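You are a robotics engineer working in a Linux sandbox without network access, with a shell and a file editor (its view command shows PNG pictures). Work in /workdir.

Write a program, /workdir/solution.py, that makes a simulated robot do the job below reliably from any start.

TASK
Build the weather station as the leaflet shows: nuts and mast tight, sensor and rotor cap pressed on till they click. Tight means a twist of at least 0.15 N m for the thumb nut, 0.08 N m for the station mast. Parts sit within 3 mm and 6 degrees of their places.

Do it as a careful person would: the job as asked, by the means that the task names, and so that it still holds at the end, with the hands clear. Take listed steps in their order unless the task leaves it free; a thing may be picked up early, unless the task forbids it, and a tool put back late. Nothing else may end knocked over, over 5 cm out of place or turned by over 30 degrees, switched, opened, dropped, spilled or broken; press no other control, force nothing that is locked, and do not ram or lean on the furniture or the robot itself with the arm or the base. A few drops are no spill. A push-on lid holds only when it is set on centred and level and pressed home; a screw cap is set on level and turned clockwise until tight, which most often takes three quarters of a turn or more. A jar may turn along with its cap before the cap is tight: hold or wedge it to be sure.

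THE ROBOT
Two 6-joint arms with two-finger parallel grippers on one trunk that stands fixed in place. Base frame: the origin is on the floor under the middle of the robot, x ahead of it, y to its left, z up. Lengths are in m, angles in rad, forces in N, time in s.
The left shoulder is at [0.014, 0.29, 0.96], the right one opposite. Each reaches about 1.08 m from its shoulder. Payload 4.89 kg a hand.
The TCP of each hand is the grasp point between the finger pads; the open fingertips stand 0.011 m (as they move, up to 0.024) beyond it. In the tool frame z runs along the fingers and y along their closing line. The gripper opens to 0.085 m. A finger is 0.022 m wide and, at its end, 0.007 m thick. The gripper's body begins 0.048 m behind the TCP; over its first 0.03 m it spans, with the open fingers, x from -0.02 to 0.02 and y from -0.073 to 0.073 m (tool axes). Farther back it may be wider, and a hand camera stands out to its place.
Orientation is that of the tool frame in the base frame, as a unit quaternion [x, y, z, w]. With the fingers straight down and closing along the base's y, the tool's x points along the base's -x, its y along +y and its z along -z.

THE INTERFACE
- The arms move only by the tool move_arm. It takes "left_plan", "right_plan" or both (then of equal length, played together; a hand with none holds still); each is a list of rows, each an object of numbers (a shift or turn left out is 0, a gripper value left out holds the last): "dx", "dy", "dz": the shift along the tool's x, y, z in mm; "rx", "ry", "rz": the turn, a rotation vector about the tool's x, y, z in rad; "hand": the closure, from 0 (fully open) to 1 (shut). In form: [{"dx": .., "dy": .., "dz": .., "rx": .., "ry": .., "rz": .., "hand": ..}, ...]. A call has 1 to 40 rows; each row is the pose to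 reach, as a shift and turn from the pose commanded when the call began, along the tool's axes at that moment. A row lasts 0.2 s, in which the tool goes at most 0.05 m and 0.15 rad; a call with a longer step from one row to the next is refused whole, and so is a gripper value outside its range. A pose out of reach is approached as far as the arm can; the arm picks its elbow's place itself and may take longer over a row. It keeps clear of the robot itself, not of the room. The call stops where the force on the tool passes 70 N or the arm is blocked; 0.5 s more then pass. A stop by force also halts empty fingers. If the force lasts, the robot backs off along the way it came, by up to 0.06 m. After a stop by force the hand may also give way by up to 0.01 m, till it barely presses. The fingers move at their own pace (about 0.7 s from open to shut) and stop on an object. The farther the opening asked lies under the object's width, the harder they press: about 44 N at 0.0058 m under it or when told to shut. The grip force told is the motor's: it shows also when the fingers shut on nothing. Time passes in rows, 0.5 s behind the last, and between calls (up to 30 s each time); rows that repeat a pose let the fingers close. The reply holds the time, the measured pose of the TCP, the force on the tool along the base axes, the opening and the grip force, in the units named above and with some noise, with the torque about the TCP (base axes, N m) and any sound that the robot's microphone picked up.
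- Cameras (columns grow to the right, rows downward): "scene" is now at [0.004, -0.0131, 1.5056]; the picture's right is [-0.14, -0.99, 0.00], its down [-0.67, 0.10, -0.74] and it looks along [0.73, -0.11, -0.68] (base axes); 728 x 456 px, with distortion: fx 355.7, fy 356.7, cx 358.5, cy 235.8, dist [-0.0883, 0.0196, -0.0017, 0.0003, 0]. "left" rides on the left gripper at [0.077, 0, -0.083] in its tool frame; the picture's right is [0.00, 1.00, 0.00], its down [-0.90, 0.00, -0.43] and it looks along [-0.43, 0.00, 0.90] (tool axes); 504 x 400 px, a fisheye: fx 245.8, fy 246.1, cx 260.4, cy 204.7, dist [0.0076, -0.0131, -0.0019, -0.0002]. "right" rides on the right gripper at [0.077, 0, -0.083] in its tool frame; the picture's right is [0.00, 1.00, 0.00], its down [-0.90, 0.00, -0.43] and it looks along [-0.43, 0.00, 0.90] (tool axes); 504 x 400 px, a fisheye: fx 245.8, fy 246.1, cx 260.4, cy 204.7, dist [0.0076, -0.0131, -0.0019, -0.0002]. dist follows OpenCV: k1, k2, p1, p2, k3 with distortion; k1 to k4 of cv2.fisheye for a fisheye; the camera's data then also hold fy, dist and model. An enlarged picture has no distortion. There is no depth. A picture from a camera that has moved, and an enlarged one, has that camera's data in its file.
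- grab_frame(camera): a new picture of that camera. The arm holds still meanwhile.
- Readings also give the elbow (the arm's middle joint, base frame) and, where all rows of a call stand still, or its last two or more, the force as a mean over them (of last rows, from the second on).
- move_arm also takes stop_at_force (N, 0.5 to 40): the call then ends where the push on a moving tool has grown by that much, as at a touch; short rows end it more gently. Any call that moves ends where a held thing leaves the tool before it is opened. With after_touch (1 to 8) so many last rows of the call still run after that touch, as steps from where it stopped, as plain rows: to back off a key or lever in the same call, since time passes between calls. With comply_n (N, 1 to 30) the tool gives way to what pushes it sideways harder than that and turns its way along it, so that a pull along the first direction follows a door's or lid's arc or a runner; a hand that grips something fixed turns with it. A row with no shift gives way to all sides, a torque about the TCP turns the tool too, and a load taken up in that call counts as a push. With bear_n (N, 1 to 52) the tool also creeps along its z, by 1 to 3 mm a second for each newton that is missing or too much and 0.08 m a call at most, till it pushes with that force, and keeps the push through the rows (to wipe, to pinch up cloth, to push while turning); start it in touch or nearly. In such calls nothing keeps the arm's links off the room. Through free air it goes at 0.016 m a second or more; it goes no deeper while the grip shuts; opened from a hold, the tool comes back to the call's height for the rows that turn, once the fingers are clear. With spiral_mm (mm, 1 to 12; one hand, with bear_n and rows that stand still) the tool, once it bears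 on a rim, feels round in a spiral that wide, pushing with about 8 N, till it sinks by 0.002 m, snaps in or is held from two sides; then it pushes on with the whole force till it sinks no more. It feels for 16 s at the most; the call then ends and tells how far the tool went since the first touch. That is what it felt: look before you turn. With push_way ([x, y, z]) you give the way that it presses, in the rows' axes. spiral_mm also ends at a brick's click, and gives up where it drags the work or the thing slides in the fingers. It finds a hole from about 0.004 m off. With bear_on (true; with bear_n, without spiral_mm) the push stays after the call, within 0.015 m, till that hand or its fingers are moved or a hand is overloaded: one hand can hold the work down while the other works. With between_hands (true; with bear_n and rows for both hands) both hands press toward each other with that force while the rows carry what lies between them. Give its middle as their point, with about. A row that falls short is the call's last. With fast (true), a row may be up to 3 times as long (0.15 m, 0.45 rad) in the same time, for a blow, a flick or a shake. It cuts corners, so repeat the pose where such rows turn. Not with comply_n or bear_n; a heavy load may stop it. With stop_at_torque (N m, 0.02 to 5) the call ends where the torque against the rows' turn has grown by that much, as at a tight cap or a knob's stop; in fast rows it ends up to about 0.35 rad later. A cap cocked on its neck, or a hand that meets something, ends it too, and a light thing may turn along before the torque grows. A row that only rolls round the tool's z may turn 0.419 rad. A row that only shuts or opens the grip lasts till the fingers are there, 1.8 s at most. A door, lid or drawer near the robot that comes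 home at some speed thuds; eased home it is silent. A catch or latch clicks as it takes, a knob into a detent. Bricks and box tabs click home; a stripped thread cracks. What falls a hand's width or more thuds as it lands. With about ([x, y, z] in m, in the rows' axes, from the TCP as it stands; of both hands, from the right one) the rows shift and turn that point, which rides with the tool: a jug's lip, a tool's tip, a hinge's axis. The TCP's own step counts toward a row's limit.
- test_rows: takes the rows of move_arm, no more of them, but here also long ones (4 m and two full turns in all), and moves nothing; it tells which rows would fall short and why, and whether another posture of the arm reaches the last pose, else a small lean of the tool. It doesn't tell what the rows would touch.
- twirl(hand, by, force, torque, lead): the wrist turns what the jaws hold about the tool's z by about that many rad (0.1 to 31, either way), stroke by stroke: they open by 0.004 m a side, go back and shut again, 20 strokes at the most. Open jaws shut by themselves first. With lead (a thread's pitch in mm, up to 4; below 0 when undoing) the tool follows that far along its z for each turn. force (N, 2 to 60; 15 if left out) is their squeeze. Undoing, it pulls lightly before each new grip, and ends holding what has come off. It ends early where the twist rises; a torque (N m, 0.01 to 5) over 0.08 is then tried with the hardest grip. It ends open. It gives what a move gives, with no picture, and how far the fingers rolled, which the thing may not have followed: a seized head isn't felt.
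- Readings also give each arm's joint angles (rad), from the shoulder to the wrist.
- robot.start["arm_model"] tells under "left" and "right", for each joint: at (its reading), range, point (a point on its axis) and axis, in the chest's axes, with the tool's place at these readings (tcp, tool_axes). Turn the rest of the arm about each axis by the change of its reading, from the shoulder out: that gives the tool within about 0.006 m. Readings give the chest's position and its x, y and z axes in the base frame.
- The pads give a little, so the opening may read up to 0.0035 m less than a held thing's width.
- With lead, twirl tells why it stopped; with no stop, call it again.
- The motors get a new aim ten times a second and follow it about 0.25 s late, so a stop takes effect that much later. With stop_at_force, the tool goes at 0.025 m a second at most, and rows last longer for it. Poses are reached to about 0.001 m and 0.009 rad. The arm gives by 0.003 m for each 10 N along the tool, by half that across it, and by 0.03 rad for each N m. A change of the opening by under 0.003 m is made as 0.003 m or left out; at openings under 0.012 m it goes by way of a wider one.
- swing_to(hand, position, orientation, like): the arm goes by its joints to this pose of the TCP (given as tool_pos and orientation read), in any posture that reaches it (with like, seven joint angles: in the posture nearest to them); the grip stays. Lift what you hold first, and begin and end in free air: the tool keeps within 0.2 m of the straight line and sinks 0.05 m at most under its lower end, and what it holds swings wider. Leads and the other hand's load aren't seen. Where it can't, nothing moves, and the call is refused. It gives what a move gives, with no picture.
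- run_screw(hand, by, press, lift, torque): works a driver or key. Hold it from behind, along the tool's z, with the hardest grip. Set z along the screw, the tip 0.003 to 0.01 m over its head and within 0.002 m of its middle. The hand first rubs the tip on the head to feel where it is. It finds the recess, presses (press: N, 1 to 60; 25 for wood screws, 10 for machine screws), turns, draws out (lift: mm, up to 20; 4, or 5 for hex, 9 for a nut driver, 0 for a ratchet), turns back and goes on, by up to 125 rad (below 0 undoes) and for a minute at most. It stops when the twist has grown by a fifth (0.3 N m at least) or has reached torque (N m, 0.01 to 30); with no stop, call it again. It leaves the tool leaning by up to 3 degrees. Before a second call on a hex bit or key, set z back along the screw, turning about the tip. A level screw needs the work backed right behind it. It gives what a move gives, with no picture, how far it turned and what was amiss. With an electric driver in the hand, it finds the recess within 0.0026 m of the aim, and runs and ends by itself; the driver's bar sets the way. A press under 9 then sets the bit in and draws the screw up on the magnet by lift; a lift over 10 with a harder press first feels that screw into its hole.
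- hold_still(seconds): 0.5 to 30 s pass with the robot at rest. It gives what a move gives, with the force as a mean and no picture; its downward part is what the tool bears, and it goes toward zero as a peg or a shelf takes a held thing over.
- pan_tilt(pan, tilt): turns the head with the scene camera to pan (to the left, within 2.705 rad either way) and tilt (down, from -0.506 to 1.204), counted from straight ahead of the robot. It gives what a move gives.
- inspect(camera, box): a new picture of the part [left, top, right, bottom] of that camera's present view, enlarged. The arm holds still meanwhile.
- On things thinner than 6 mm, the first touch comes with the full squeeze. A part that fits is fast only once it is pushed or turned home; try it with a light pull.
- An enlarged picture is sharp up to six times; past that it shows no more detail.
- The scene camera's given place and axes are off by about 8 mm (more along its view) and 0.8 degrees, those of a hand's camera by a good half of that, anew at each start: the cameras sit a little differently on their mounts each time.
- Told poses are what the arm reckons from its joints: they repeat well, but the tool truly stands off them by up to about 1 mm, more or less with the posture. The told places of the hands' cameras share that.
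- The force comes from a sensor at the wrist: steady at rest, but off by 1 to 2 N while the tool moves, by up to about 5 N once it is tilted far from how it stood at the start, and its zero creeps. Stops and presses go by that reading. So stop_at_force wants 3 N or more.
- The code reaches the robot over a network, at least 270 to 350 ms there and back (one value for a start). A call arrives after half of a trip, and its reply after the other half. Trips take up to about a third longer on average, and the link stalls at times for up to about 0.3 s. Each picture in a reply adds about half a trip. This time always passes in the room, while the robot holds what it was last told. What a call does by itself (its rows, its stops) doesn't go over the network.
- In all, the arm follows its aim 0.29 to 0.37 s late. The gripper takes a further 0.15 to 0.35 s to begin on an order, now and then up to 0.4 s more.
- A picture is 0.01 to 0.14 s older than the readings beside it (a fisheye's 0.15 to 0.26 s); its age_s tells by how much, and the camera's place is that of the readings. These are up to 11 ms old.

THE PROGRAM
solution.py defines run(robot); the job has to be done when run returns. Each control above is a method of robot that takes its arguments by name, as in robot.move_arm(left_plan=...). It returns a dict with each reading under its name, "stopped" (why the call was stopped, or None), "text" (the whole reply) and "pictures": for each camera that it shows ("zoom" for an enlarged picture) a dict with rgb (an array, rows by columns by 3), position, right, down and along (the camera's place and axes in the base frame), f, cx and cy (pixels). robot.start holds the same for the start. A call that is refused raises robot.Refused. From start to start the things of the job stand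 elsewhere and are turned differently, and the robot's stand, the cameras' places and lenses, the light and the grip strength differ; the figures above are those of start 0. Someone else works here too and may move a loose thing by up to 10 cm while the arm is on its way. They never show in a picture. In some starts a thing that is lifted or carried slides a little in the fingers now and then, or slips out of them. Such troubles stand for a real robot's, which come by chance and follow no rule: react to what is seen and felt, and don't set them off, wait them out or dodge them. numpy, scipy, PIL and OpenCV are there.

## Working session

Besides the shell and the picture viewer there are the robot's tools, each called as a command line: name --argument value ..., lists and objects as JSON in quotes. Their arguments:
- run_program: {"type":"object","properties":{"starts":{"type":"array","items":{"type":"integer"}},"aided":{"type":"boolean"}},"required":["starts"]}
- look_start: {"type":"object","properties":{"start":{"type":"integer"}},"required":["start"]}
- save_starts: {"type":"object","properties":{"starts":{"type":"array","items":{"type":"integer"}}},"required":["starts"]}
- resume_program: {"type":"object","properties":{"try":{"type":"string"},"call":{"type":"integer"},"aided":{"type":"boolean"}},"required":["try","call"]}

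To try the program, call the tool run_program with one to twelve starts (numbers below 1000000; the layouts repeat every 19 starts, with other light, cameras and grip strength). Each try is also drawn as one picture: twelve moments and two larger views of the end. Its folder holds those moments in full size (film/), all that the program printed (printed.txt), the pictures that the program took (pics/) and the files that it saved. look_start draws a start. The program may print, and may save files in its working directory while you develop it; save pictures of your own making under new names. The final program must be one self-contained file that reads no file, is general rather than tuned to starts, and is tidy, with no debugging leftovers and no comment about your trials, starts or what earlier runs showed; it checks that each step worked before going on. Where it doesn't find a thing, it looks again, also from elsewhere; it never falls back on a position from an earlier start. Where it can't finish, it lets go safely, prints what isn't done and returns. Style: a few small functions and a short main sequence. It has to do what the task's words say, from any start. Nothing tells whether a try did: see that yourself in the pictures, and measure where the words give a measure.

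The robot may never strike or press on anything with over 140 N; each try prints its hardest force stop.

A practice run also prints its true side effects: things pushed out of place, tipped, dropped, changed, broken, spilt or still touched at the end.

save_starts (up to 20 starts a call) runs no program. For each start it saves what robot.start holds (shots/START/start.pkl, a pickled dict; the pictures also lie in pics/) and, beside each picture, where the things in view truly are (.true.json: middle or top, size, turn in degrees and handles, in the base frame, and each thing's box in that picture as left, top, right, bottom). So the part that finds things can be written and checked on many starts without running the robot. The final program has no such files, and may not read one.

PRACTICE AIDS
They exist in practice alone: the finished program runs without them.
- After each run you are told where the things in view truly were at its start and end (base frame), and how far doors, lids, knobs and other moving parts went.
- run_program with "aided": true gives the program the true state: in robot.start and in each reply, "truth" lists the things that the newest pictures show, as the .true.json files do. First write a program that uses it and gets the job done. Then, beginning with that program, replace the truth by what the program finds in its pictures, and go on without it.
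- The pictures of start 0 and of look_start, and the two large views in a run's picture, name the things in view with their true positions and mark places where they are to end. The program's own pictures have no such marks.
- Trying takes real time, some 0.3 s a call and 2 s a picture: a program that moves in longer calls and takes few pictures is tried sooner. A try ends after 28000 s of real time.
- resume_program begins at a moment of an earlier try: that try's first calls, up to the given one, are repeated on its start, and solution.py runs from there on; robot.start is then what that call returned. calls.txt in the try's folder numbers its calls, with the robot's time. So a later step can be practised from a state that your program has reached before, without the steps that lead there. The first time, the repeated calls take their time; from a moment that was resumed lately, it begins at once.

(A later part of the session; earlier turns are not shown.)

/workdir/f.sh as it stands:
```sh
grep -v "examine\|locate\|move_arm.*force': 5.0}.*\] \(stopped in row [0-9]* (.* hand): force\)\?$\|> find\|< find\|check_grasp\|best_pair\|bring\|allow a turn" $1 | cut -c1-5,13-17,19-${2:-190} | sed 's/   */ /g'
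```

```bash
cd /workdir && cat src/e_*.py src/f_*.py
```

```text
# ---------------------------------------------------------------- the arms

UPPER, FORE, OFFSET, WRIST, HAND = 425., 392., 134., 100., 242.
MOUNT = pose((77, 0, -83), (0, -.4435, 0)) @ spin(pi / 2)
WIDEST, FAR = 85., 15.


class Mishap(Exception):
    """A step went wrong, and may be tried again."""


class Unfinished(Exception):
    """The job cannot be finished."""


def fingertip(opening):
    """How far the fingertips stand beyond the TCP."""
    return np.interp(opening, (12, 25, 40, 60, 85), (24.4, 24, 22.7, 19.1, 11))


def balls(r, xs, ys, zs):
    return np.pad(box(xs, ys, zs), ((0, 0), (0, 1)), constant_values=r)


def hand_spheres(width, play=0.):
    """Rows of x, y, z and radius that fill a hand which stands open by that play over a width."""
    y, tip = (width + play) / 2, fingertip(width)
    finger = np.vstack([
        balls(0, (-11, 11), (y, y + 7), [tip]),
        balls(3.5, (-7.5, 0, 7.5), [y + 3.5], (tip - 3.5, tip - 9)),
        balls(6.5, (-4.5, 4.5), [y + 6.5], (tip - 17, tip - 29)),
        balls(12, (-7, 7), [y + 12], [tip - 48]), balls(12, (-7, 7), [y + 23], [tip - 58]),
        balls(19, [0], [30 + .7 * y], [-58]), balls(19, [0], [46 + .3 * y], [-80])])
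    return np.vstack([
        finger, finger * (1, -1, 1, 1), balls(10, (-9.5, 0, 9.5), (-12, 0, 12), [-57]),
        balls(20, [0], [0], [-75]), balls(38, [0], [0], (-116, -150, -185)),
        balls(24, (-42, 55, 87), (-8, 8), [-102])])


def hand_things(T, opening):
    fingers = T @ spin(np.array([0, pi])) @ pose((0, opening / 2, fingertip(opening)))
    return [*[Thing('finger', finger) for finger in fingers], Thing('palm', T), Thing('wrist', T)]


def clearance(points, radii, things, floor=TABLE):
    """For each row of spheres: how far it stays from the things and the floor, up to FAR."""
    P, r = points.reshape(-1, 3), np.broadcast_to(radii, points.shape[:-1]).ravel()
    gap, low = P[:, 2] - r - floor, np.arange(len(P))
    for top, thing in sorted([(t.corners[:, 2].max(), t) for t in things], key=lambda e: -e[0]):
        low = low[P[low, 2] - r[low] < top + FAR]
        near = low[norm(P[low] - thing.middle, axis=1) - r[low] < thing.shape.radius + FAR]
        if len(near):
            gap[near] = np.minimum(gap[near], thing.distance(P[near]) - r[near])
    return gap.reshape(points.shape[:-1]).min(-1, initial=FAR)


class Arm:
    """One arm. Its grasp is the tool's pose in the frame of the thing that it holds."""

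    def __init__(self, robot, name, scene):
        self.robot, self.name, self.scene, self.other = robot, name, scene, None
        self.side = 1 if name == 'left' else -1
        self.base = np.array([60., 420 * self.side, 960])
        self.home = down((450, 560 * self.side, 1100), .3 * self.side)
        self.camera, self.lens = Camera(), robot.start['pictures'][name]
        self.held, self.grasp, self.hold, self.heard = None, None, 0., ''
        self.note(robot.start)

    def joints(self, T):
        """Base, shoulder, elbow, pitch, swing and roll; the elbow never quite straightens."""
        z = T[..., :3, 2]
        W = T[..., :3, 3] - HAND * z - self.base
        out = norm(W[..., :2], axis=-1).clip(OFFSET)
        base = np.arctan2(W[..., 1], W[..., 0]) + self.side * np.arcsin(OFFSET / out)
        radial = np.stack([np.cos(base), np.sin(base), 0 * base], -1)
        across = np.cross(UP, radial)
        link = unit(np.cross(z, across))
        a, h = ((W - WRIST * link) * radial).sum(-1), (W - WRIST * link)[..., 2]
        elbow = np.arccos(((a * a + h * h - UPPER ** 2 - FORE ** 2) / 2 / UPPER / FORE).clip(-1, .976))
        shoulder = np.arctan2(h, a) + np.arctan2(FORE * np.sin(elbow), UPPER + FORE * np.cos(elbow))
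        pitch = np.arctan2(link[..., 2], (link * radial).sum(-1))
        roll = np.arctan2(-(link * T[..., :3, 1]).sum(-1), -(link * T[..., :3, 0]).sum(-1))
        return np.stack([base, shoulder, elbow, pitch, np.arcsin((z * across).sum(-1)), roll], -1)

    def links(self, Q):
        """For rows of joint angles: the tool's poses, and points along the wrist and forearm."""
        base, shoulder, elbow, pitch, swing, roll = Q.T
        plane = pose(self.base) @ spin(base)
        upper, fore = (length * np.c_[np.cos(a), 0 * a, np.sin(a)]
                       for length, a in ((UPPER, shoulder), (FORE, shoulder - elbow)))
        inner = plane @ pose(upper + fore - OFFSET * self.side * LEFT, np.outer(-pitch, LEFT))
        outer = inner @ pose(WRIST * AHEAD, np.outer(swing, AHEAD)) @ pose(turn=pi * LEFT)
        forearm = carried(plane, np.stack([upper + fore, upper + .7 * fore], 1))
        points = np.concatenate([forearm, inner[:, None, :3, 3], outer[:, None, :3, 3]], 1)
        return outer @ pose(HAND * UP, np.outer(-roll, UP)), points

    def reaches(self, T):
        elbow, pitch, swing, roll = np.moveaxis(self.joints(T)[..., 2:], -1, 0)
        return ((.26 < elbow) & (elbow < 2.5) & (-1 < pitch) & (pitch < 1.5) & (abs(swing) < 1.1)
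                & (abs(roll) < 2.8))

    def gaps(self, T, spheres, things, floor=TABLE):
        """For each pose, how far the arm and the spheres on its tool stay from the things."""
        points = np.concatenate([carried(T, spheres[:, :3]), self.links(self.joints(T))[1]], 1)
        return clearance(points, np.r_[spheres[:, 3], 58, 50, 58, 58], things, floor)

    def spheres(self, opening=None):
        """The hand, and what it holds."""
        if not self.held:
            return hand_spheres(self.width, max((opening or 0) - self.width, 0))
        points = self.held.shape.points
        points = carried(inv(self.grasp), points[::len(points) // 150 + 1])
        return np.vstack([hand_spheres(self.width), np.c_[points, np.ones(len(points))]])

    def obstacles(self):
        other = self.other
        return self.scene.things() + hand_things(other.T, other.width) + [other.held] * bool(other.held)

    def way(self, knots):
        """Poses through the knots by the joints, three to a row of a move."""
        Q = self.joints(knots)

        def at(shares):
            return self.links(np.stack([np.interp(shares, range(len(Q)), q) for q in Q.T], 1))[0]
        shares = np.linspace(0, len(Q) - 1, 40 + len(Q))
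        T = at(shares)
        D = inv(T[:-1]) @ T[1:]
        rows = np.r_[0, np.cumsum(np.maximum(norm(D[:, :3, 3], axis=1) / 40,
                                             norm(turn_of(D), axis=1) / .125))]
        return at(np.interp(np.linspace(0, rows[-1], 3 * int(rows[-1] + .99) + 1), rows, shares))

    def route(self, goal, spheres):
        """Up, across and down. What is carried stays as low as the things on the way allow."""
        things, ends = self.obstacles(), np.array([self.T, goal])
        track = self.way(ends)
        needed = np.full(len(track), ends[:, 2, 3].min())
        needed[[0, -1]] = ends[:, 2, 3]
        apart = norm(track[:, None, :2, 3] - track[:, :2, 3], axis=2)
        ramps = (apart - 35).clip(0) * (2 if self.held else .5)
        while True:
            heights = (needed - ramps).max(1)
            across = self.links(self.joints(lifted(track, heights - track[:, 2, 3])))[0]
            blocked = self.gaps(across, spheres, things, self.scene.floor()) < 13
            if not blocked.any() or heights.max() > 1350:
                break
            needed[blocked] = heights[blocked] + 15
        up, over = (self.way(lifted(T, np.linspace(0, height - T[2, 3], 8)))
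                    for T, height in zip(ends, heights[[0, -1]]))
        gaps = [self.gaps(leg, spheres, things) for leg in (up, over)]
        if blocked.any() or any(gap.min() < min(gap[0], 4) - 4 for gap in gaps):
            raise Mishap('no free way')
        return np.concatenate([up[3::3], self.way(across)[3::3], over[::-1][3::3], [goal] * 2])

    def note(self, reply):
        turn = Rotation.from_quat(reply[self.name + '_orientation']).as_rotvec()
        self.T = pose(1000 * np.array(reply[self.name + '_tool_pos']), turn)
        self.width = 1000 * reply[self.name + '_width']
        self.heard += str(reply.get('heard') or '')
        if part := self.held:
            part.T = self.T @ inv(self.grasp)
            if self.width < 2 or 'left the' in str(reply['stopped']):
                self.held = None
            if not self.held or abs(self.width - self.hold) > 2.5:
                self.hold = self.width
                self.scene.lose(part)
                raise Mishap(f'the {part.kind} slipped')

    def call(self, control, **arguments):
        try:
            reply = getattr(self.robot, control)(**arguments)
        except self.robot.Refused as refusal:
            raise Mishap(str(refusal))
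        self.note(reply)
        return reply

    def move(self, poses, opening=None, **options):
        """Plays the poses. Gives why the arm stopped short, if it did."""
        size = 40 if options else 24
        for start in range(0, len(poses), size):
            D = inv(self.T) @ np.array(poses[start:start + size])
            rows = [dict(zip(('dx', 'dy', 'dz', 'rx', 'ry', 'rz'), row))
                    for row in np.c_[D[:, :3, 3], turn_of(D)].tolist()]
            if opening is not None:
                rows[0]['hand'] = float(np.clip(1 - opening / WIDEST, 0, 1))
            if why := self.call('move_arm', **{self.name + '_plan': rows}, **options)['stopped']:
                return why

    def go(self, goal, opening=None):
        """Moves round what is in the way. The other arm makes room, unless it offers something."""
        other = self.other
        if goal is not self.home and not other.held and norm(other.T - other.home) > 20:
            other.go(other.home)
        if why := self.move(self.route(goal, self.spheres(opening)), opening):
            raise Mishap(why)

    def line(self, goal, step=15.):
        """Goes straight to the goal, or as near to it as the arm reaches."""
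        goal = self.links(self.joints(goal[None]))[0][0]
        D = inv(self.T) @ goal
        count = int(max(norm(D[:3, 3]) / step, norm(turn_of(D)) / .08)) + 1
        if why := self.move(between(self.T, goal, (np.arange(1, count + 3) / count).clip(0, 1))):
            raise Mishap(why)

    def touch(self, goal, slow=(0,), force=5.):
        """Goes straight to the goal or till it touches, creeping near these distances from it.

        Gives how far it stayed short.
        """
        whole = norm(goal[:3, 3] - self.T[:3, 3]) + 1e-6
        left = [whole]
        while left[-1] > 0:
            left.append(max(left[-1] - np.clip(abs(np.subtract(slow, left[-1])).min() - 3, 1, 5), 0))
        self.move(between(self.T, goal, 1 - np.array(left[1:]) / whole), stop_at_force=force)
        return norm(goal[:3, 3] - self.T[:3, 3])

    def open(self, opening):
        self.held = None
        self.move([self.T], opening)

    def grip(self, thing, width):
        self.move([self.T], 0)
        if not -4 < self.width - width < 3:
            self.open(width + 10)
            raise Mishap(f'the {thing.kind} was not between the fingers')
        self.held, self.grasp, self.hold = thing, inv(thing.T) @ self.T, self.width

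    def look(self, place, half):
        """An enlarged picture of what lies within that distance of a place."""
        centre = point(inv(self.T @ MOUNT), place)
        right = unit(np.cross(LEFT, centre))
        P = centre + half * box((-1, 0, 1), (-1, 0, 1), [0]) @ [right, np.cross(unit(centre), right), UP]
        angles = np.arctan2(norm(P[:, :2], axis=1, keepdims=True), P[:, 2:]) * unit(P[:, :2])
        pixels = self.lens['f'] * angles + (self.lens['cx'], self.lens['cy'])
        pixels = pixels.clip(0, self.lens['rgb'].shape[1::-1]).round().astype(int)
        reply = self.robot.inspect(camera=self.name, box=np.r_[pixels.min(0), pixels.max(0)].tolist())
        near = hand_things(self.T, self.width)[:3]
        if self.other.held:
            near += hand_things(self.other.T, self.other.width)
        if self.held:
            near.append(Thing(self.held.kind, self.held.T))
        return View(reply['pictures']['zoom'], self.camera, near)

    def view(self, place, distance, half, slant=0., like=None):
        """Goes where the camera sees the place from that distance, at about that slant, and looks.

        The hand is turned about as it is in the pose like, if one is given.
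        """
        spheres = self.spheres()
        x, z = (spheres[spheres[:, 2] > -20] - np.r_[MOUNT[:3, 3], 0]).T[[0, 2]]
        aside = min(.2, np.arctan2(-x, z).min() - half / distance + .1 * (not self.held))
        turns, slants, extra = box(np.arange(-pi, pi, pi / 12), np.arange(-.3, 1.1, .1), (0, 40, 90)).T
        T = down(place, turns, slants - aside) @ pose(
            np.outer(distance + extra, [np.sin(aside), 0, -np.cos(aside)]) - MOUNT[:3, 3])
        cost = 4 * abs(slants - slant) + extra / 50
        cost += .15 * abs(self.joints(T) - self.joints(self.T))[:, 5]
        if like is not None:
            cost += norm(T[:, :3, 1] - like[:3, 1], axis=1)
        fine = np.flatnonzero(self.reaches(T))
        fine = fine[self.gaps(T[fine], spheres, self.scene.things(), self.scene.floor()) > 13]
        if not len(fine):
            raise Mishap('no view of that place')
        self.go(T[fine[cost[fine].argmin()]])
        return self.look(place, half)


# ---------------------------------------------------------------- planning

def site(centre, width, cost=0., turn=UPRIGHT):
    """A place to grip: the fingers close on that centre along the turned y axis."""
    return pose(centre) @ turn, width, cost


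SITES = dict(
    foot=[site((0, 0, 48.5), 42.3, 5 * norm(turn), pose(turn=turn))
          for turn in box((0, -.13, .13), (0, .13), [0])],
    sensor=[site((0, 0, 17), 16), site((0, 0, 6), 16, 2), site((0, 0, 28), 12.9, 2),
            site((0, 0, 17), 34, 2, ROLLED)],
    spacer=[site((0, 0, 7.5), 15), site((0, 0, 11.5), 15, .6), site((0, 0, 8), 16, 2, ROLLED)],
    louvre=[site((x, 0, z), 54, abs(x) / 25 + z / 3) for x in (0, -20, 20, -42, 42) for z in (4.3, 7)],
    nut=[site((0, 0, 8), 26), site((0, 0, 6.5), 26, 2)],
    mast=[site((0, 0, 74), 5.6), site((0, 0, 38), 20, 1)],
    vane=[*[site((0, 0, 8), 19.8, abs(a), spin(a)) for a in (0, -.5, .5)],
          site((0, 0, 9), 17.5, 1, ROLLED), site((-24, 0, 9), 6.4, 1, ROLLED)],
    collar=[site((0, 0, 8), 18), site((0, 0, 12.5), 18, .6), site((0, 0, 9), 18, 2, ROLLED)],
    hub=[site((0, 0, 7.5), 50, 0, spin(a)) for a in np.arange(8) * pi / 12],
    cup=[site((3.5, 0, 4), 11), site((43, -1.3, 4), 32, .5, ROLLED),
         site((43, -3.6, 4), 31.5, 3, ROLLED),
         *[site((43, 1, 4), 32, 2 * abs(a), pose(turn=a * LEFT) @ ROLLED) for a in (0, -.6, .6)]],
    cap=[site((0, 0, 4.8), 25.6)])
SITES['roof'] = SITES['louvre'] + [site((0, 0, 22.5), 6.2, 4, spin(a)) for a in (.8, 1.57, 2.3)]
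# Where on the pad that centre may lie: how far to its side, and how far behind its tip.
PADS = (0, 2.5), (0, 5), (0, 8), (0, 12), (0, 17), (-7, 4), (7, 4)
PLAY, REACH = 10., 835.


@functools.cache
def grasps(kind):
    """The ways to hold a thing: the tool's poses in its frame, their widths and their costs."""
    found = []
    tilts = pose(turn=np.outer(np.arange(0, 2 * pi, pi / 12), LEFT))[:, None]
    for (frame, width, cost), (x, depth) in itertools.product(SITES[kind], PADS):
        G = frame @ tilts @ spin(np.array([0, pi][:1 + (TURNS[kind] < 3)]))
        G = (G @ pose((x, 0, depth - fingertip(width)))).reshape(-1, 4, 4)
        spheres = hand_spheres(width, PLAY)
        gap = clearance(carried(G, spheres[:, :3]), spheres[:, 3], [Thing(kind, UPRIGHT)], -1e3)
        found += [(g, width, cost + 5 / depth + abs(x) / 14) for g in G[gap > 2]]
    return tuple(map(np.array, zip(*found)))


def efforts(arm, T, widths, things, steepest, play=PLAY, rise=35., askew=.28, margin=.4):
    """What it costs to come down to tool poses, a row of them to each width; inf where none can."""
    lean, slope = lean_of(T), abs(T[..., 2, 1])
    fine = (lean < steepest) & (slope < askew)
    fine[fine] = arm.reaches(T[fine]) & arm.reaches(lifted(T[fine], rise))
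    cost = np.where(fine, 2 * lean + 4 * slope, np.inf)
    cost[fine] += .05 * arm.joints(T[fine])[:, 5] ** 2
    stages = [(0, 0)] + [(height, play) for height in (0, 7, 20, 40, 70, 110, 160)]
    for width, (height, more) in itertools.product(set(widths), stages):
        chosen = np.isfinite(cost) & (widths == width)[:, None]
        if chosen.any():
            gap = arm.gaps(lifted(T[chosen], height), hand_spheres(width, more), things)
            cost[chosen] += np.where(gap > margin + height / 80, 1 / gap.clip(.4, 7), np.inf)
    return cost


class Options:
    """For each way to hold a thing that has one of these poses: the best tool pose and its cost."""

    def __init__(self, arm, kind, poses, things, steepest=1.1, wanted=True, play=PLAY, **limits):
        G, widths, own = grasps(kind)
        wanted = np.broadcast_to(wanted, len(G))
        costs = np.full((len(G), len(poses)), np.inf)
        costs[wanted] = efforts(arm, poses @ G[wanted, None], widths[wanted], things, steepest, play,
                                **limits)
        self.arm, self.G, self.widths, self.play = arm, G, widths, play
        self.costs, self.T = costs + own[:, None] / 2, poses[costs.argmin(1)] @ G
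        self.cost = self.costs.min(1)
        self.possible = np.isfinite(self.cost)


def pick_options(arms, thing, play=PLAY):
    return [Options(arm, thing.kind, alike(thing.kind, thing.T), arm.scene.things(but=thing), play=play)
            for arm in arms]


def best_pair(picks, places):
    """Of options to pick and to place, arm by arm: the best pick, its place, and which grasp."""
    totals = [pick.cost + place.cost for pick, place in zip(picks, places)]
    k = np.argmin([total.min() for total in totals])
    return (picks[k], places[k], totals[k].argmin()) if np.isfinite(totals[k].min()) else None


def stretch(arms, places):
    """How far places lie beyond what all of these arms reach from above."""
    return np.max([norm(places[..., :2] - arm.base[:2], axis=-1) - REACH for arm in arms], 0).clip(0)


def free_spots(arms, thing, count):
    """Places on the table with room for the thing, clear of the station, within easy reach."""
    scene = arms[0].scene
    places = box(np.arange(560, 1000, 15), np.arange(-600, 600, 15), [TABLE])
    room = np.min([other.distance(places + 5 * UP) for other in scene.things(but=thing)]
                  + [scene.inland(places) - 20, norm((places - scene.site)[:, :2], axis=1) - 115], 0)
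    cost = ((thing.shape.radius + 35 - room).clip(0) / 10 + stretch(arms, places) / 50
            + norm(places - thing.middle, axis=1) / 500)
    cost[room < thing.shape.radius * .8 + 8] += 100
    spots = []
    for _ in range(count):
        spots.append(places[cost.argmin()])
        cost[norm(places - spots[-1], axis=1) < 50] = np.inf
    return spots


def resting_poses(arms, thing):
    """Yields, for free spots and for each way to lie: rows of like poses, one to each turn."""
    for spot, rest in itertools.product(free_spots(arms, thing, 5), RESTS[thing.kind]):
        yield np.array([alike(thing.kind, resting(thing.kind, rest, yaw, spot + UP).T)
                        for yaw in yaws(thing.kind, rest)[::2]])


def plan_relay(thing, picks, users, uses):
    """How to set a thing down within its users' reach.

    If that can be done it will lie ready for a use, or else ready to be turned right side up.
    """
    things, rows = users[0].scene.things(but=thing), list(resting_poses(users, thing))

    def options(poses, holds):
        return [Options(hold.arm, thing.kind, poses.reshape(-1, 4, 4), things, wanted=hold.possible)
                for hold in holds]

    def costs(poses, holds):
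        return np.min([(new.costs + hold.cost[:, None]).min(0).reshape(len(poses), -1).min(1)
                       for new, hold in zip(options(poses, holds), holds)], 0) if holds else 0

    def aims():
        yield uses
        yield [Options(arm, thing.kind, rows[0].reshape(-1, 4, 4), things) for arm in users]
        yield ()
    placing = functools.cache(lambda k: costs(rows[k], picks))
    for aim in aims():
        for k, poses in enumerate(rows):
            if np.isfinite(placing(k).min()):
                total = placing(k) + costs(poses, aim)
                if np.isfinite(total.min()):
                    return best_pair(picks, options(poses[total.argmin()], picks))


def plan_rake(arm, thing):
    """How to draw a part nearer and into the open: the tool's pose behind it, its opening, its shift."""
    things, out, plans = arm.scene.things(but=thing), thing.middle - arm.base, []
    bottom, top = np.sort(thing.corners[:, 2])[[0, -1]]
    opening = 45. if thing.shape.radius > 50 else 12.
    for turn, tilt in itertools.product(np.linspace(-1.5, 1.5, 13), (0, .3, .5, .7, .9)):
        yaw = np.arctan2(out[1], out[0]) + turn
        way, slack = spin(yaw)[:3, 0], 4 + (top - bottom) * np.tan(tilt)
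        behind = thing.middle + way * (((thing.corners - thing.middle) @ way).max() + slack)
        T = down(np.r_[behind[:2], bottom + 2], yaw, tilt) @ pose((-11, 0, -fingertip(opening)))
        T = T @ spin(np.array([0, pi]))
        cost = efforts(arm, T[None], np.array([opening]), things, 1, play=0)[0]
        if np.isfinite(cost.min()):
            T, shifts = T[cost.argmin()], np.outer(np.arange(10, 160, 10), -way)
            room = clearance(thing.corners + 15 * UP + shifts[:, None], 0, things)
            free = (clearance(thing.corners + 2 * UP + shifts[:, None], 0, things) > 1) & (
                arm.gaps(pose(shifts) @ T, hand_spheres(opening), things) > 0) & (
                arm.scene.inland(thing.middle + shifts) > thing.shape.radius + 30)
            cost = (cost.min() + stretch([arm], thing.middle + shifts) / 10 - room / 3
                    + abs(norm(shifts, axis=1) - 50) / 50)
            plans += [(c, T, opening, shift - slack * way)
                      for c, shift in zip(cost[np.cumprod(free) > 0], shifts)]
    return min(plans, key=lambda plan: plan[0])[1:] if plans else None


def plan_handover(arms, thing, pick, place):
    """Two grasps that leave each other room, and where in the air the hands can meet with them."""
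    pairs, G, widths = [], pick.G, pick.widths
    givers, takers = np.flatnonzero(pick.possible), np.flatnonzero(place.possible)
    opposed = (-G[takers, :3, 2] @ G[givers, :3, 2].T - .3).clip(0)
    costs = place.cost[takers, None] + pick.cost[givers] + 30 * opposed
    for k in np.argsort(costs.min(1, initial=np.inf))[:8]:
        j = takers[k]
        hand = hand_things(G[j], widths[j] + PLAY)
        for width in set(widths[givers]):
            chosen, spheres = widths[givers] == width, hand_spheres(width, PLAY)
            gaps = clearance(carried(G[givers[chosen]], spheres[:, :3]), spheres[:, 3], hand, -1e3)
            pairs += [(cost + 30 / min(gap, 9), i, j)
                      for cost, i, gap in zip(costs[k, chosen], givers[chosen], gaps) if gap > 2.5]
    spots = np.array(free_spots(arms, thing, 8)) + 80 * UP
    for _, i, j in sorted(pairs)[:20]:
        mean, apart = unit(G[i, :3, 2] + G[j, :3, 2]), unit(G[j, :3, 2] - G[i, :3, 2])
        upright = np.eye(4)
        upright[:3, :3] = np.cross(apart, -mean), apart, -mean
        turns = spin(np.array([-.5, 0, .5]) + pi * (pick.arm.side < 0))[:, None]
        poses = (pose(spots) @ turns @ upright @ pose(-thing.shape.middle)).reshape(-1, 4, 4)
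        cost = sum(efforts(arm, (poses @ G[k] @ pose(back * UP))[None], widths[[k]],
                           arm.scene.things(but=thing), 1.3, rise=50, askew=1)[0]
                   for arm, k in ((pick.arm, i), (place.arm, j)) for back in (0, -45))
        if np.isfinite(cost.min()):
            return i, j, poses[cost.argmin()]


def plan_site(arms, foot):
    """A pose for the foot that both arms reach from above, and the parts that lie there."""
    scene = arms[0].scene
    if stretch(arms, foot.middle) == 0:
        return foot.T, []
    x, y, turn = box(np.arange(640, 880, 15), np.arange(-240, 240, 15), np.arange(-4, 4) * pi / 8).T
    poses = pose(np.c_[x, y, 0 * x + TABLE]) @ spin(turn + turn_of(foot.T)[2])
    bases = carried(poses, box(np.linspace(-80, 80, 7), np.linspace(-60, 60, 5), [5]))
    free = (scene.inland(bases).min(1) > 12) & (clearance(bases, 0, scene.fixtures, 0) > 12)
    poses, parts = poses[free], [thing for thing in scene.loose if thing is not foot]
    if not len(poses):
        return foot.T, []
    gaps = np.array([clearance(bases[free], 18, [part], 0) for part in parts])
    cost = ((gaps < 0).sum(0) + ((FAR - gaps) / 70).clip(0, .2).sum(0) + abs(turn[free]) / 3
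            + stretch(arms, poses[:, :3, 3]) / 8 + norm(poses[:, :3, 3] - foot.middle, axis=1) / 300)
    best = cost.argmin()
    return poses[best], [part for part, gap in zip(parts, gaps[:, best]) if gap < 0]
```

```bash
cd /workdir && cat src/g_*.py src/h_*.py
```

```text
# ---------------------------------------------------------------- looking round

def nearest(arms, place):
    return min(arms, key=lambda arm: norm(arm.base - place))


def observe(arms, place, distance=300., half=125., slant=0., like=None):
    """Looks at a place and brings the scene up to date with what shows there."""
    arm = nearest(arms, place)
    view = arm.view(place, distance, half, slant, like)
    arm.scene.forget(view, arm.scene.loose)
    arm.scene.discover(view)
    return view


def survey_round(arms, place):
    """Looks wide enough to find a part that has been moved from that place."""
    with contextlib.suppress(Mishap):
        observe(arms, np.r_[place[:2], TABLE + 10], 400, 170)


def calibrate(arm):
    """Learns how the camera sits on the hand, from all round a large part that lies on the table."""
    scene = arm.scene
    large = [t for t in scene.loose if t.kind == 'foot' or t.kind in PLATES
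             and clearance(t.corners[None], 0, scene.fixtures, 0)[0] > 12]
    for thing in 2 * sorted(large, key=lambda thing: norm(thing.middle - arm.base))[:2]:
        others, arm.camera.error = scene.things(but=thing), np.eye(4)
        thing.T = pose(np.r_[thing.T[:2, 3], TABLE]) @ spin(turn_of(thing.T)[2])
        views = [arm.view(thing.middle, distance + thing.shape.radius, thing.shape.radius + 20,
                          slant, down(yaw=yaw + .3 * arm.side))
                 for distance, slant, yaw in ((330, 0, -1.6), (130, .5, -2.4), (130, .5, -.8),
                                              (130, .5, .8), (130, .5, 2.4), (330, 0, 1.6))]
        for guides in [guide(thing, view, unexplained(view, others), others) for view in views], None:
            fit(thing, views, others, (8, 8, .1, .001, .001, .08), reaches=(4, 6, 4, 3, 3, 3),
                guides=guides, camera=arm.camera)
        if min(agreement(thing, [view], others)[0] for view in views) > .4:
            return
    raise Unfinished(f'the {arm.name} camera could not be calibrated')


def survey(arms):
    """Finds the table, the boards and the parts on it."""
    scene = arms[0].scene

    def pictures(places, distance, half):
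        return [nearest(arms, place).view(place, distance, half) for place in places]

    def chart(views):
        scene.chart(views)
        for colour, view in itertools.product(('green', 'blue', 'white'), views[:3]):
            scene.discover(view, [colour])
    wide = pictures(box([850], (200, -150, -500), [TABLE]), 560, 270)
    chart(wide)
    tiles = []
    for arm, ys in zip(arms[::-1], ((-720, -460, -200), (60, 320))):
        calibrate(arm)
        tiles += pictures([np.array([x, y, TABLE]) for k, y in enumerate(ys)
                           for x in (700, 960)[::(-1) ** k]], 420, 165)
    chart(wide + tiles)
    for view in tiles:
        scene.discover(view)
    scene.last_seen['mast'] = scene.fixtures[1].middle
    find(arms, 'mast')


def examine(arms, thing):
    """Looks closely at where a thing was seen. Gives what is there now, and the views of it."""
    scene, place = arms[0].scene, thing.middle
    top = observe(arms, place)
    there = [t for t in scene.loose if t.kind == thing.kind and norm(t.middle - place) < 130]
    if not there:
        return None, []
    thing, arm = min(there, key=lambda t: norm(t.middle - place)), nearest(arms, place)
    radius, slant = thing.shape.radius, np.arccos(unit(top.eye - thing.middle)[2]) + .5
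    views = [top, arm.view(thing.middle, 160 + radius, radius + 25, slant, arm.T)]
    return scene.locate(thing, views), views


def search(arms, kind):
    """Looks over the table bit by bit, and yields before each look."""
    scene = arms[0].scene
    focus = scene.last_seen.get(kind, np.array([800., -150, TABLE]))
    for shift, slant, yaw in ((0, 0, 0), (100, .45, 1.5), (50, .45, -1.5)):
        places = box(np.arange(680, 1200, 200) - shift / 2, np.arange(-900, 700, 200) + shift, [TABLE])
        for place in sorted(places[scene.inland(places) > 0], key=lambda p: norm(p - focus)):
            yield
            with contextlib.suppress(Mishap):
                observe(arms, place, 380, 150, slant, down(yaw=yaw) if slant else None)
        scene.upset.add(kind)
        scene.lost.add(kind)
    yield


def find(arms, kind):
    """A loose part of that kind, with close views of it. One that lies on another comes first."""
    scene = arms[0].scene

    def urgency(thing):
        away = 0 if scene.site is None else norm((thing.middle - scene.site)[:2])
        on_top = scene.on_station(thing.middle) or thing.corners[:, 2].min() > TABLE + 11
        return min(thing.credit, .9) - away / 2000 + (on_top and kind in scene.lost)
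    for _ in search(arms, kind):
        for thing in sorted([t for t in scene.loose if t.kind == kind], key=urgency, reverse=True):
            if thing in scene.loose:
                scene.last_seen[kind] = thing.middle
                found, views = examine(arms, thing)
                if found and found.kind == kind:
                    return found, views
    raise Unfinished(f'no {kind} is to be found')


# ---------------------------------------------------------------- handling parts

def take(pick, k, thing, views):
    """Grips the thing in the k-th way, after a last look from just above it, and lifts it."""
    arm, scene, width = pick.arm, pick.arm.scene, pick.widths[k]
    grasp = pick.G[k]
    thing.T = pick.T[k] @ inv(grasp)
    arm.go(lifted(pick.T[k], 35), width + pick.play)
    view = arm.look(thing.middle, thing.shape.radius + 25)
    scene.forget(view, [thing])
    if thing not in scene.loose:
        raise Mishap(f'the {thing.kind} is no longer there')
    views = [old for old in views if old.camera is arm.camera] + [view]
    settle(thing, views, scene.things(), (1, 1, 1, .001, .001, .01))
    arm.line(lifted(thing.T @ grasp, 25))
    if arm.touch(thing.T @ grasp) > 3:
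        raise Mishap(f'the fingers met something beside the {thing.kind}')
    scene.loose.remove(thing)
    arm.grip(thing, width)
    arm.line(lifted(arm.T, 25), 10)


def check_grasp(arm, *spreads):
    """Looks at how the held part sits between the fingers. Gives that picture, if it shows there.

    Most likely it sits as it was gripped; it may have slid down, or have turned.
    """
    view = arm.look(arm.held.middle - 8 * UP, max(arm.held.shape.radius + 12, 42))
    part, closing = view.near[-1], arm.T[:3, 1]
    spreads = spreads or ((.5, .5, .8, .004, .01, .01), (.5, .5, 4, .004, .02, .01),
                          (2, .5, 3, .01, .15, .03))
    frame = pose(point(arm.T, 15 * UP)) @ spin(np.arctan2(-closing[0], closing[1]))
    if settle(part, [view], [], *spreads, frame=frame) > .4:
        arm.grasp, arm.held.T = inv(part.T) @ arm.T, part.T
        return view


def let_go(arm, rise=35.):
    arm.open(min(arm.width + 8, WIDEST))
    arm.line(lifted(arm.T, rise))


def set_down(arm, T):
    """Sets the held thing on the table at about that pose of its own."""
    thing = arm.held
    arm.go(lifted(T @ arm.grasp, 30))
    check_grasp(arm)
    goal = T @ arm.grasp
    arm.line(lifted(goal, 15))
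    arm.touch(lifted(goal, -6), slow=(3, 6))
    arm.scene.loose.append(thing)
    let_go(arm)


def rake(arm, thing, T, opening, shift):
    arm.go(lifted(T, 30), opening)
    if arm.touch(T) < 3:
        arm.touch(pose(shift) @ T, slow=(norm(shift) - 10,), force=8)
        thing.T = pose((arm.T - T)[:3, 3] * (.9, .9, 0)) @ thing.T
    arm.line(lifted(arm.T, 30))


def relay(arms, thing, views, users, uses=()):
    """Moves a part to where it is easier to take, or else a neighbour that hems it in."""
    scene, arm = arms[0].scene, nearest(arms, thing.middle)
    for play in (PLAY, PLAY / 2):
        if plan := plan_relay(thing, pick_options(arms, thing, play), users, uses):
            pick, place, k = plan
            take(pick, k, thing, views)
            return set_down(pick.arm, place.T[k] @ inv(place.G[k]))
    near = [t for t in scene.loose if t is not thing and t.distance(thing.corners).min() < 25]
    if near and uses is not None:
        other, views = examine(arms, min(near, key=lambda t: t.distance(thing.corners).min()))
        return other and relay(arms, other, views, [arm], None)
    if not (plan := plan_rake(arm, thing)):
        raise Mishap(f'the {thing.kind} lies where it cannot be taken')
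    rake(arm, thing, *plan)


def hand_over(giver, taker, meeting, grasp, width):
    thing = giver.held
    giver.go(meeting @ giver.grasp)
    check_grasp(giver, (.3, .3, .5, .02, .05, .02), (2, .5, 3, .1, .2, .1))
    taker.go(thing.T @ grasp @ pose(-40 * UP), width + PLAY)
    seen = Thing(thing.kind, thing.T)
    view = taker.look(thing.middle, thing.shape.radius + 15)
    if settle(seen, [view], [], (1, 1, 1, .02, .02, .02), (2, 2, 2, .1, .1, .1)) < .25:
        seen.T = thing.T
    taker.line(seen.T @ grasp @ pose(-25 * UP))
    try:
        if taker.touch(seen.T @ grasp) > 3:
            raise Mishap(f'the fingers missed the offered {thing.kind}')
        taker.grip(seen, width)
    except Mishap:
        taker.line(taker.T @ pose(-45 * UP))
        raise
    seen.credit = thing.credit
    giver.open(giver.width + PLAY)
    giver.line(giver.T @ pose(-45 * UP))
    giver.go(giver.home)
    check_grasp(taker, (1.5, .5, 1.5, .004, .06, .004))


def put_aside(arm):
    """Sets down whatever the hand holds, so that it can be taken anew."""
    thing = arm.held
    arm.scene.upset.add(thing.kind)
    for poses in resting_poses([arm], thing):
        poses = poses.reshape(-1, 4, 4)
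        cost = efforts(arm, (poses @ arm.grasp)[None], np.array([arm.width]), arm.scene.things(), 1.1)
        if np.isfinite(cost.min()):
            return set_down(arm, poses[cost.argmin()])
    arm.go(down(free_spots([arm], thing, 1)[0] + 100 * UP))
    arm.touch(lifted(arm.T, -100))
    arm.scene.lose(thing)
    let_go(arm)


def persist(arms, action, *arguments, tries=8):
    """Does a step. After a mishap it frees the hands, looks round and tries again."""
    scene = arms[0].scene
    scene.lost.clear()
    for attempt in range(tries):
        try:
            for arm in arms:
                if arm.held:
                    put_aside(arm)
            if attempt and scene.station:
                place = scene.site + 50 * UP
                scene.refind_station(nearest(arms, place).view(place, 380, 190))
            gone, scene.gone = scene.gone, []
            for place in gone:
                survey_round(arms, place)
            return action(arms, *arguments)
        except Mishap as mishap:
            reason = str(mishap)
            print(f'Trying again: {reason}.')
    raise Unfinished(reason)


# ---------------------------------------------------------------- the job

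# A part goes on its host at an offset. It meets its pin so high over its seat (entry), stays proud by
# so much till it is pressed or screwed home, or is left to slide down the last bit by itself.
Step = collections.namedtuple('Step', 'kind host offset entry proud slide', defaults=(0, 0))


def on_rods(kind, height, **rest):
    return [Step(kind, 'foot', pose((x, 0, height)), 125 - height, **rest) for x in (-ROD_X, ROD_X)]


STEPS = [
    Step('sensor', 'foot', pose(50 * UP), 8, proud=1.3),
    *on_rods('spacer', 50, slide=8), Step('louvre', 'foot', pose(55 * UP), 59),
    *on_rods('spacer', 69, slide=6), Step('louvre', 'foot', pose(74 * UP), 40),
    *on_rods('spacer', 88, slide=6), Step('roof', 'foot', pose(93 * UP), 21),
    *on_rods('nut', 107, proud=5.4),
    Step('mast', 'roof', pose(14 * UP), 12, proud=4),
    Step('vane', 'mast', pose(51.5 * UP), 69.5),
    Step('collar', 'mast', pose(69 * UP), 52, slide=6),
    Step('hub', 'mast', pose(87 * UP), 34),
    *[Step('cup', 'hub', socket, 13) for socket in SOCKETS],
    Step('cap', 'hub', pose(26 * UP), 8, proud=1.5)]


def host_of(scene, step):
    return next(thing for thing in scene.station if thing.kind == step.host)


def seat_of(scene, step):
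    return host_of(scene, step).T @ step.offset


def hover_of(step):
    """How high over its seat a part is clear of its pin."""
    return step.entry + (22 if step.kind in PLATES else 12)


def seat_limits(step):
    """How far the tool may lean as it sets the part on, and the room that it needs."""
    steepest = .06 if step.kind in ('nut', 'mast') else .8
    return steepest, dict(play=8, rise=hover_of(step) - step.slide, askew=.06)


def seat_poses(scene, step):
    return alike(step.kind, lifted(seat_of(scene, step), step.slide))


def label_side(foot, view):
    """The foot's pose with its lettering toward -y, as the leaflet shows it."""
    poses, strip = alike('foot', foot.T), box(np.arange(-50, 50), np.arange(-54, -34), [12])
    return poses[view.share_of('green', carried(poses, strip)).argmin()]


def carry_foot(arms, foot, views, T):
    """Sets the foot down at that pose. Gives whether a hand can do that."""
    scene = arms[0].scene
    places = [Options(arm, 'foot', alike('foot', lifted(T, 1)), scene.things(but=foot), .5)
              for arm in arms]
    if plan := best_pair(pick_options(arms, foot), places):
        pick, place, k = plan
        take(pick, k, foot, views)
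        set_down(pick.arm, place.T[k] @ inv(place.G[k]))
    return bool(plan)


def stand_foot(arms):
    """Stands the foot flat where both hands reach it from above, and makes it the station."""
    scene = arms[0].scene
    for _ in range(8):
        foot, views = find(arms, 'foot')
        T, in_the_way = plan_site(arms, foot)
        if norm(T - foot.T) > 25:
            survey_round(arms, T[:3, 3])
            T, in_the_way = plan_site(arms, foot)
        scene.site = T[:3, 3]
        for thing in in_the_way:
            thing, close = examine(arms, thing)
            if thing:
                relay(arms, thing, close, [nearest(arms, thing.middle)])
        if in_the_way or norm(T - foot.T) > 25 and carry_foot(arms, foot, views, T):
            continue
        if foot.T[2, 3] < TABLE + 3:
            foot.T, scene.site = label_side(foot, views[0]), foot.T[:3, 3]
            scene.loose.remove(foot)
            return scene.station.append(foot)
        relay(arms, foot, views, arms)
    raise Mishap('the foot does not stand flat within reach')


def bring(arms, step):
    """Gets the step's part into a hand that can set it on its seat. Gives that arm."""
    scene, (steepest, limits) = arms[0].scene, seat_limits(step)
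    for _ in range(4):
        thing, views = find(arms, step.kind)
        picks = pick_options(arms, thing)
        places = [Options(arm, step.kind, seat_poses(scene, step), scene.things(but=thing),
                          steepest, **limits) for arm in arms]
        if plan := best_pair(picks, places):
            take(plan[0], plan[2], thing, views)
            return plan[0].arm
        for pick, place in zip(picks, places[::-1]):
            if TURNS[step.kind] < 3 and (plan := plan_handover(arms, thing, pick, place)):
                give, keep, meeting = plan
                take(pick, give, thing, views)
                hand_over(pick.arm, place.arm, meeting, place.G[keep], place.widths[keep])
                return place.arm
        users = [place.arm for place in places if place.possible.any()] or arms
        relay(arms, thing, views, arms if step.kind == 'cup' else [nearest(users, thing.middle)], places)
    raise Mishap(f'the {step.kind} could not be brought to its seat')


def seat_goal(arm, step, like):
    """The tool's pose that has the held part on its seat; one near the present one, if like."""
    T = seat_poses(arm.scene, step) @ arm.grasp
    steepest, limits = seat_limits(step)
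    cost = efforts(arm, T[None], np.array([arm.width]), arm.scene.things(), steepest + .1,
                   margin=-2, **limits)[0]
    cost += like * norm(turn_of(inv(arm.T) @ T), axis=1)
    if not np.isfinite(cost.min()):
        raise Mishap(f'the {step.kind} sits badly in the fingers')
    return T[cost.argmin()]


def lower(arm, step, goal):
    """Lowers the held part onto its pin, feeling round for the hole where it is stopped."""
    entry, end = step.entry - step.slide, 0 if step.slide else step.proud - 3
    home = goal[2, 3] + step.proud + min(4, (entry - step.proud) / 2)
    arm.line(lifted(goal, entry + 4))
    for feel in (False, True, True):
        if feel:
            arm.move([arm.T] * 3, bear_n=9, spiral_mm=3.5, push_way=(-arm.T[2, :3]).tolist())
        arm.touch(lifted(arm.T, goal[2, 3] + end - arm.T[2, 3]), slow=(3, entry - end))
        if arm.T[2, 3] < home:
            return norm((arm.T - goal)[:2, 3]) < 5.5
    return False


def is_seated(scene, step, views):
    """Whether the step's part shows on its seat, by its edges and by its colour."""
    seat = lifted(seat_of(scene, step), step.proud)
    part = Thing(step.kind, seat)
    share = settle(part, views, scene.station, (.7, .7, 1.5, .002, .002, .02))
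    score, own = colour_match(Thing(part.kind, part.T), views[0], unexplained(views[0], []), 0)
    if share > .48 and score > -.2 * own and all(abs(part.T - seat)[:3, 3] < (3, 3, 4)):
        part.T = lifted(part.T, seat[2, 3] - part.T[2, 3])
        scene.admit(part, scene.station)
        return True


def look_over(arms, step):
    """Looks down on the step's seat, to see just where it is, and whether the part fell onto it."""
    scene, host = arms[0].scene, host_of(arms[0].scene, step)
    seat = seat_of(scene, step)[:3, 3]
    arm = min(arms, key=lambda arm: norm(arm.T[:3, 3] - seat))
    top = arm.view(seat + step.entry * UP, 210, 65)
    if host.kind == 'hub':
        scene.follow_rotor(host, top)
    if scene.sight(host, top) < .3:
        raise Mishap(f'the {host.kind} is not where it was')
    return step.kind in scene.lost and is_seated(scene, step, [top, arm.view(seat, 230, 75, .6)])


def mount(arms, step):
    """Brings a part and sets it on its seat."""
    if look_over(arms, step):
        return
    arm, scene = bring(arms, step), arms[0].scene
    part = arm.held
    for attempt in range(3):
        arm.go(lifted(seat_goal(arm, step, .3 if attempt else .05), hover_of(step) - step.slide))
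        if not (view := check_grasp(arm)):
            raise Mishap(f'the {step.kind} sits badly in the fingers')
        scene.sight(host_of(scene, step), view)
        arm.heard, before = '', arm.T
        if lower(arm, step, seat_goal(arm, step, 5)):
            break
        arm.line(lifted(arm.T, before[2, 3] - arm.T[2, 3]), 8)
    else:
        raise Mishap(f'the {step.kind} does not go on')
    let_go(arm, hover_of(step) + 25)
    if not is_seated(scene, step, [arm.look(part.middle, part.shape.radius + 25)]):
        scene.lose(part)
        raise Mishap(f'the {step.kind} is not on its seat')


def upright_grip(arms, part, centre, width, tilts=(0,), depth=5., sweep=(0,)):
    """The arm and tool pose best suited to grip a part of the station at that height on its axis."""
    turns, tilts = box(np.arange(0, 2 * pi, pi / 12), tilts, [0]).T[:2]
    T = down(point(part.T, centre * UP), turns, tilts) @ pose((depth - fingertip(width)) * UP)
    axis, found = pose(part.T[:3, 3]), []
    for arm in arms:
        cost = sum(efforts(arm, (axis @ spin(a) @ inv(axis) @ T)[None], np.array([width]),
                           arm.scene.things(but=part), .7, play=PLAY * (width > 0))[0] for a in sweep)
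        cost += .1 * norm(turn_of(inv(arm.T) @ T), axis=1) + norm(arm.T[:3, 3] - part.middle) / 500
        found.append((cost.min(), arm, T[cost.argmin()]))
    cost, arm, T = min(found, key=lambda entry: entry[0])
    if not np.isfinite(cost):
        raise Mishap(f'the {part.kind} is out of reach')
    return arm, T


def press_home(arms, part):
    """Presses on the part's top with shut fingers, harder and harder, till it clicks."""
    if not any('snap' in arm.heard for arm in arms):
        arm, T = upright_grip(arms, part, part.shape.corners[:, 2].max(), 0, depth=0)
        arm.go(lifted(T, 15), 0)
        arm.touch(lifted(T, -5), slow=(5,))
        for force in (15, 30, 50):
            if 'snap' not in arm.heard:
                arm.move([arm.T] * 8, bear_n=force)
        arm.line(lifted(T, 50))
        if 'snap' not in arm.heard:
            raise Mishap(f'the {part.kind} did not click')


def twirl(arms, part, turn):
    """Twirls a part down its thread by that much at most. Gives why it stopped sooner, if it did."""
    frame, width, _ = SITES[part.kind][0]
    arm, T = upright_grip(arms, part, frame[2, 3], width, depth=5 if part.kind == 'nut' else 12)
    arm.go(lifted(T, 20), width + PLAY)
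    arm.touch(T)
    for _ in range(turn // 15):
        if why := arm.call('twirl', hand=arm.name, by=20, lead=1, torque=.22)['stopped']:
            break
    part.T = lifted(part.T, np.clip(arm.T[2, 3] - T[2, 3], -6, 0))
    let_go(arm, 60)
    return why


def screw_nut(arms, nut):
    if 'torque asked' not in str(why := twirl(arms, nut, 75)):
        raise Mishap(f'the nut is not tight: {why}')


def twist_on(arm, place):
    """The torque that the hand bears about the upright through a place, in N m."""
    replies = [arm.call('hold_still', seconds=.5) for _ in range(3)]
    force, torque = (np.mean([reply[arm.name + reading] for reply in replies], 0)
                     for reading in ('_ft_force', '_wrist_torque'))
    return (torque + np.cross(arm.T[:3, 3] - place, force) / 1000)[2]


def screw_mast(arms, mast):
    """The spindle is too thin to pass on much twist, so the mast's body gets the last turn."""
    twirl(arms, mast, 30)
    frame, width, _ = SITES['mast'][1]
    arm, T = upright_grip(arms, mast, frame[2, 3], width, (-.55, .55), 12, (0, -.4, -.8))
    arm.go(lifted(T, 20), width + PLAY)
    arm.touch(T)
    arm.move([arm.T], 0)
    axis, slack, twists = pose(mast.middle), twist_on(arm, mast.middle), [0]
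    while len(twists) < 9 and twists[-1] < .25:
        arm.move(axis @ spin(np.linspace(-.025, -.1, 4)) @ inv(axis) @ arm.T)
        twists.append(twist_on(arm, mast.middle) - slack)
    let_go(arm)
    if max(twists) < .16:
        raise Mishap('the mast is not yet tight')


FINISH = dict(sensor=press_home, nut=screw_nut, mast=screw_mast, cap=press_home)


def install(arms, step):
    """Sets the step's part on its seat and makes it fast."""
    scene = arms[0].scene
    for arm in arms:
        arm.heard = ''
    persist(arms, mount, step)
    if step.kind in FINISH:
        persist(arms, FINISH[step.kind], scene.station[-1], tries=4)
    scene.station[-1].T[2, 3] = seat_of(scene, step)[2, 3]


def run(robot):
    scene = Scene()
    arms = left, right = [Arm(robot, name, scene) for name in ('left', 'right')]
    left.other, right.other = right, left
    try:
        persist(arms, survey, tries=3)
        persist(arms, stand_foot)
        for step in STEPS:
            install(arms, step)
        print('The weather station is built.')
    except Unfinished as reason:
        left_over = ', '.join(step.kind for step in STEPS[max(len(scene.station) - 1, 0):])
        print(f'Not finished: {reason}. Not yet put on: {left_over}.')
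    for arm in arms:
        with contextlib.suppress(Mishap):
            if arm.held:
                put_aside(arm)
            arm.go(arm.home)
```

```bash
cd /workdir && ls runs | tail -12; R=$(ls -d runs/*_start143); ls $R; cat $R/printed.txt | tail -20; ./f.sh $R/log.txt 200 | tail -70 | head -5;  grep -n "slipped\|Mishap" $R/log.txt | cut -c1-200 | head
```

```text
024_start115
025_start115
026_start143
026_start144
026_start146
026_start151
026_start152
026_start153
026_start154
026_start157
026_start159
026_start167
calls.txt
film
film.png
log.txt
pics
printed.txt
rec.pkl
snap.pkl
solution.py
Trying again: the spacer slipped.
Not finished: no spacer is to be found. Not yet put on: spacer, roof, nut, nut, mast, vane, collar, hub, cup, cup, cup, cap.
calls 431 t 1060 cpu 67 mem 257
 236 44.5 settle spacer(675.5,-49.1,136.2 up1.00) (v236) moved [0.0, 0.7, -0.6] turn [-0.3, 0.3, 0.0] share 0.83
 236 44.5 settle foot(714.2,-43.2,-0.7 up1.00 c1.27) (v236) moved [1.8, 1.4, -0.7] turn [0.1, 0.0, -0.7] share 0.89
 236 44.5 > lower right spacer#5 [676.9,-48.0,102.0 lean0.00]
 238 44.6 = touch right [676.5,-47.8,102.0 lean0.01] -> 0.52
 238 44.6 < lower -> True
227: 213  547.4  39.7 ! mount Mishap('the spacer slipped')
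```

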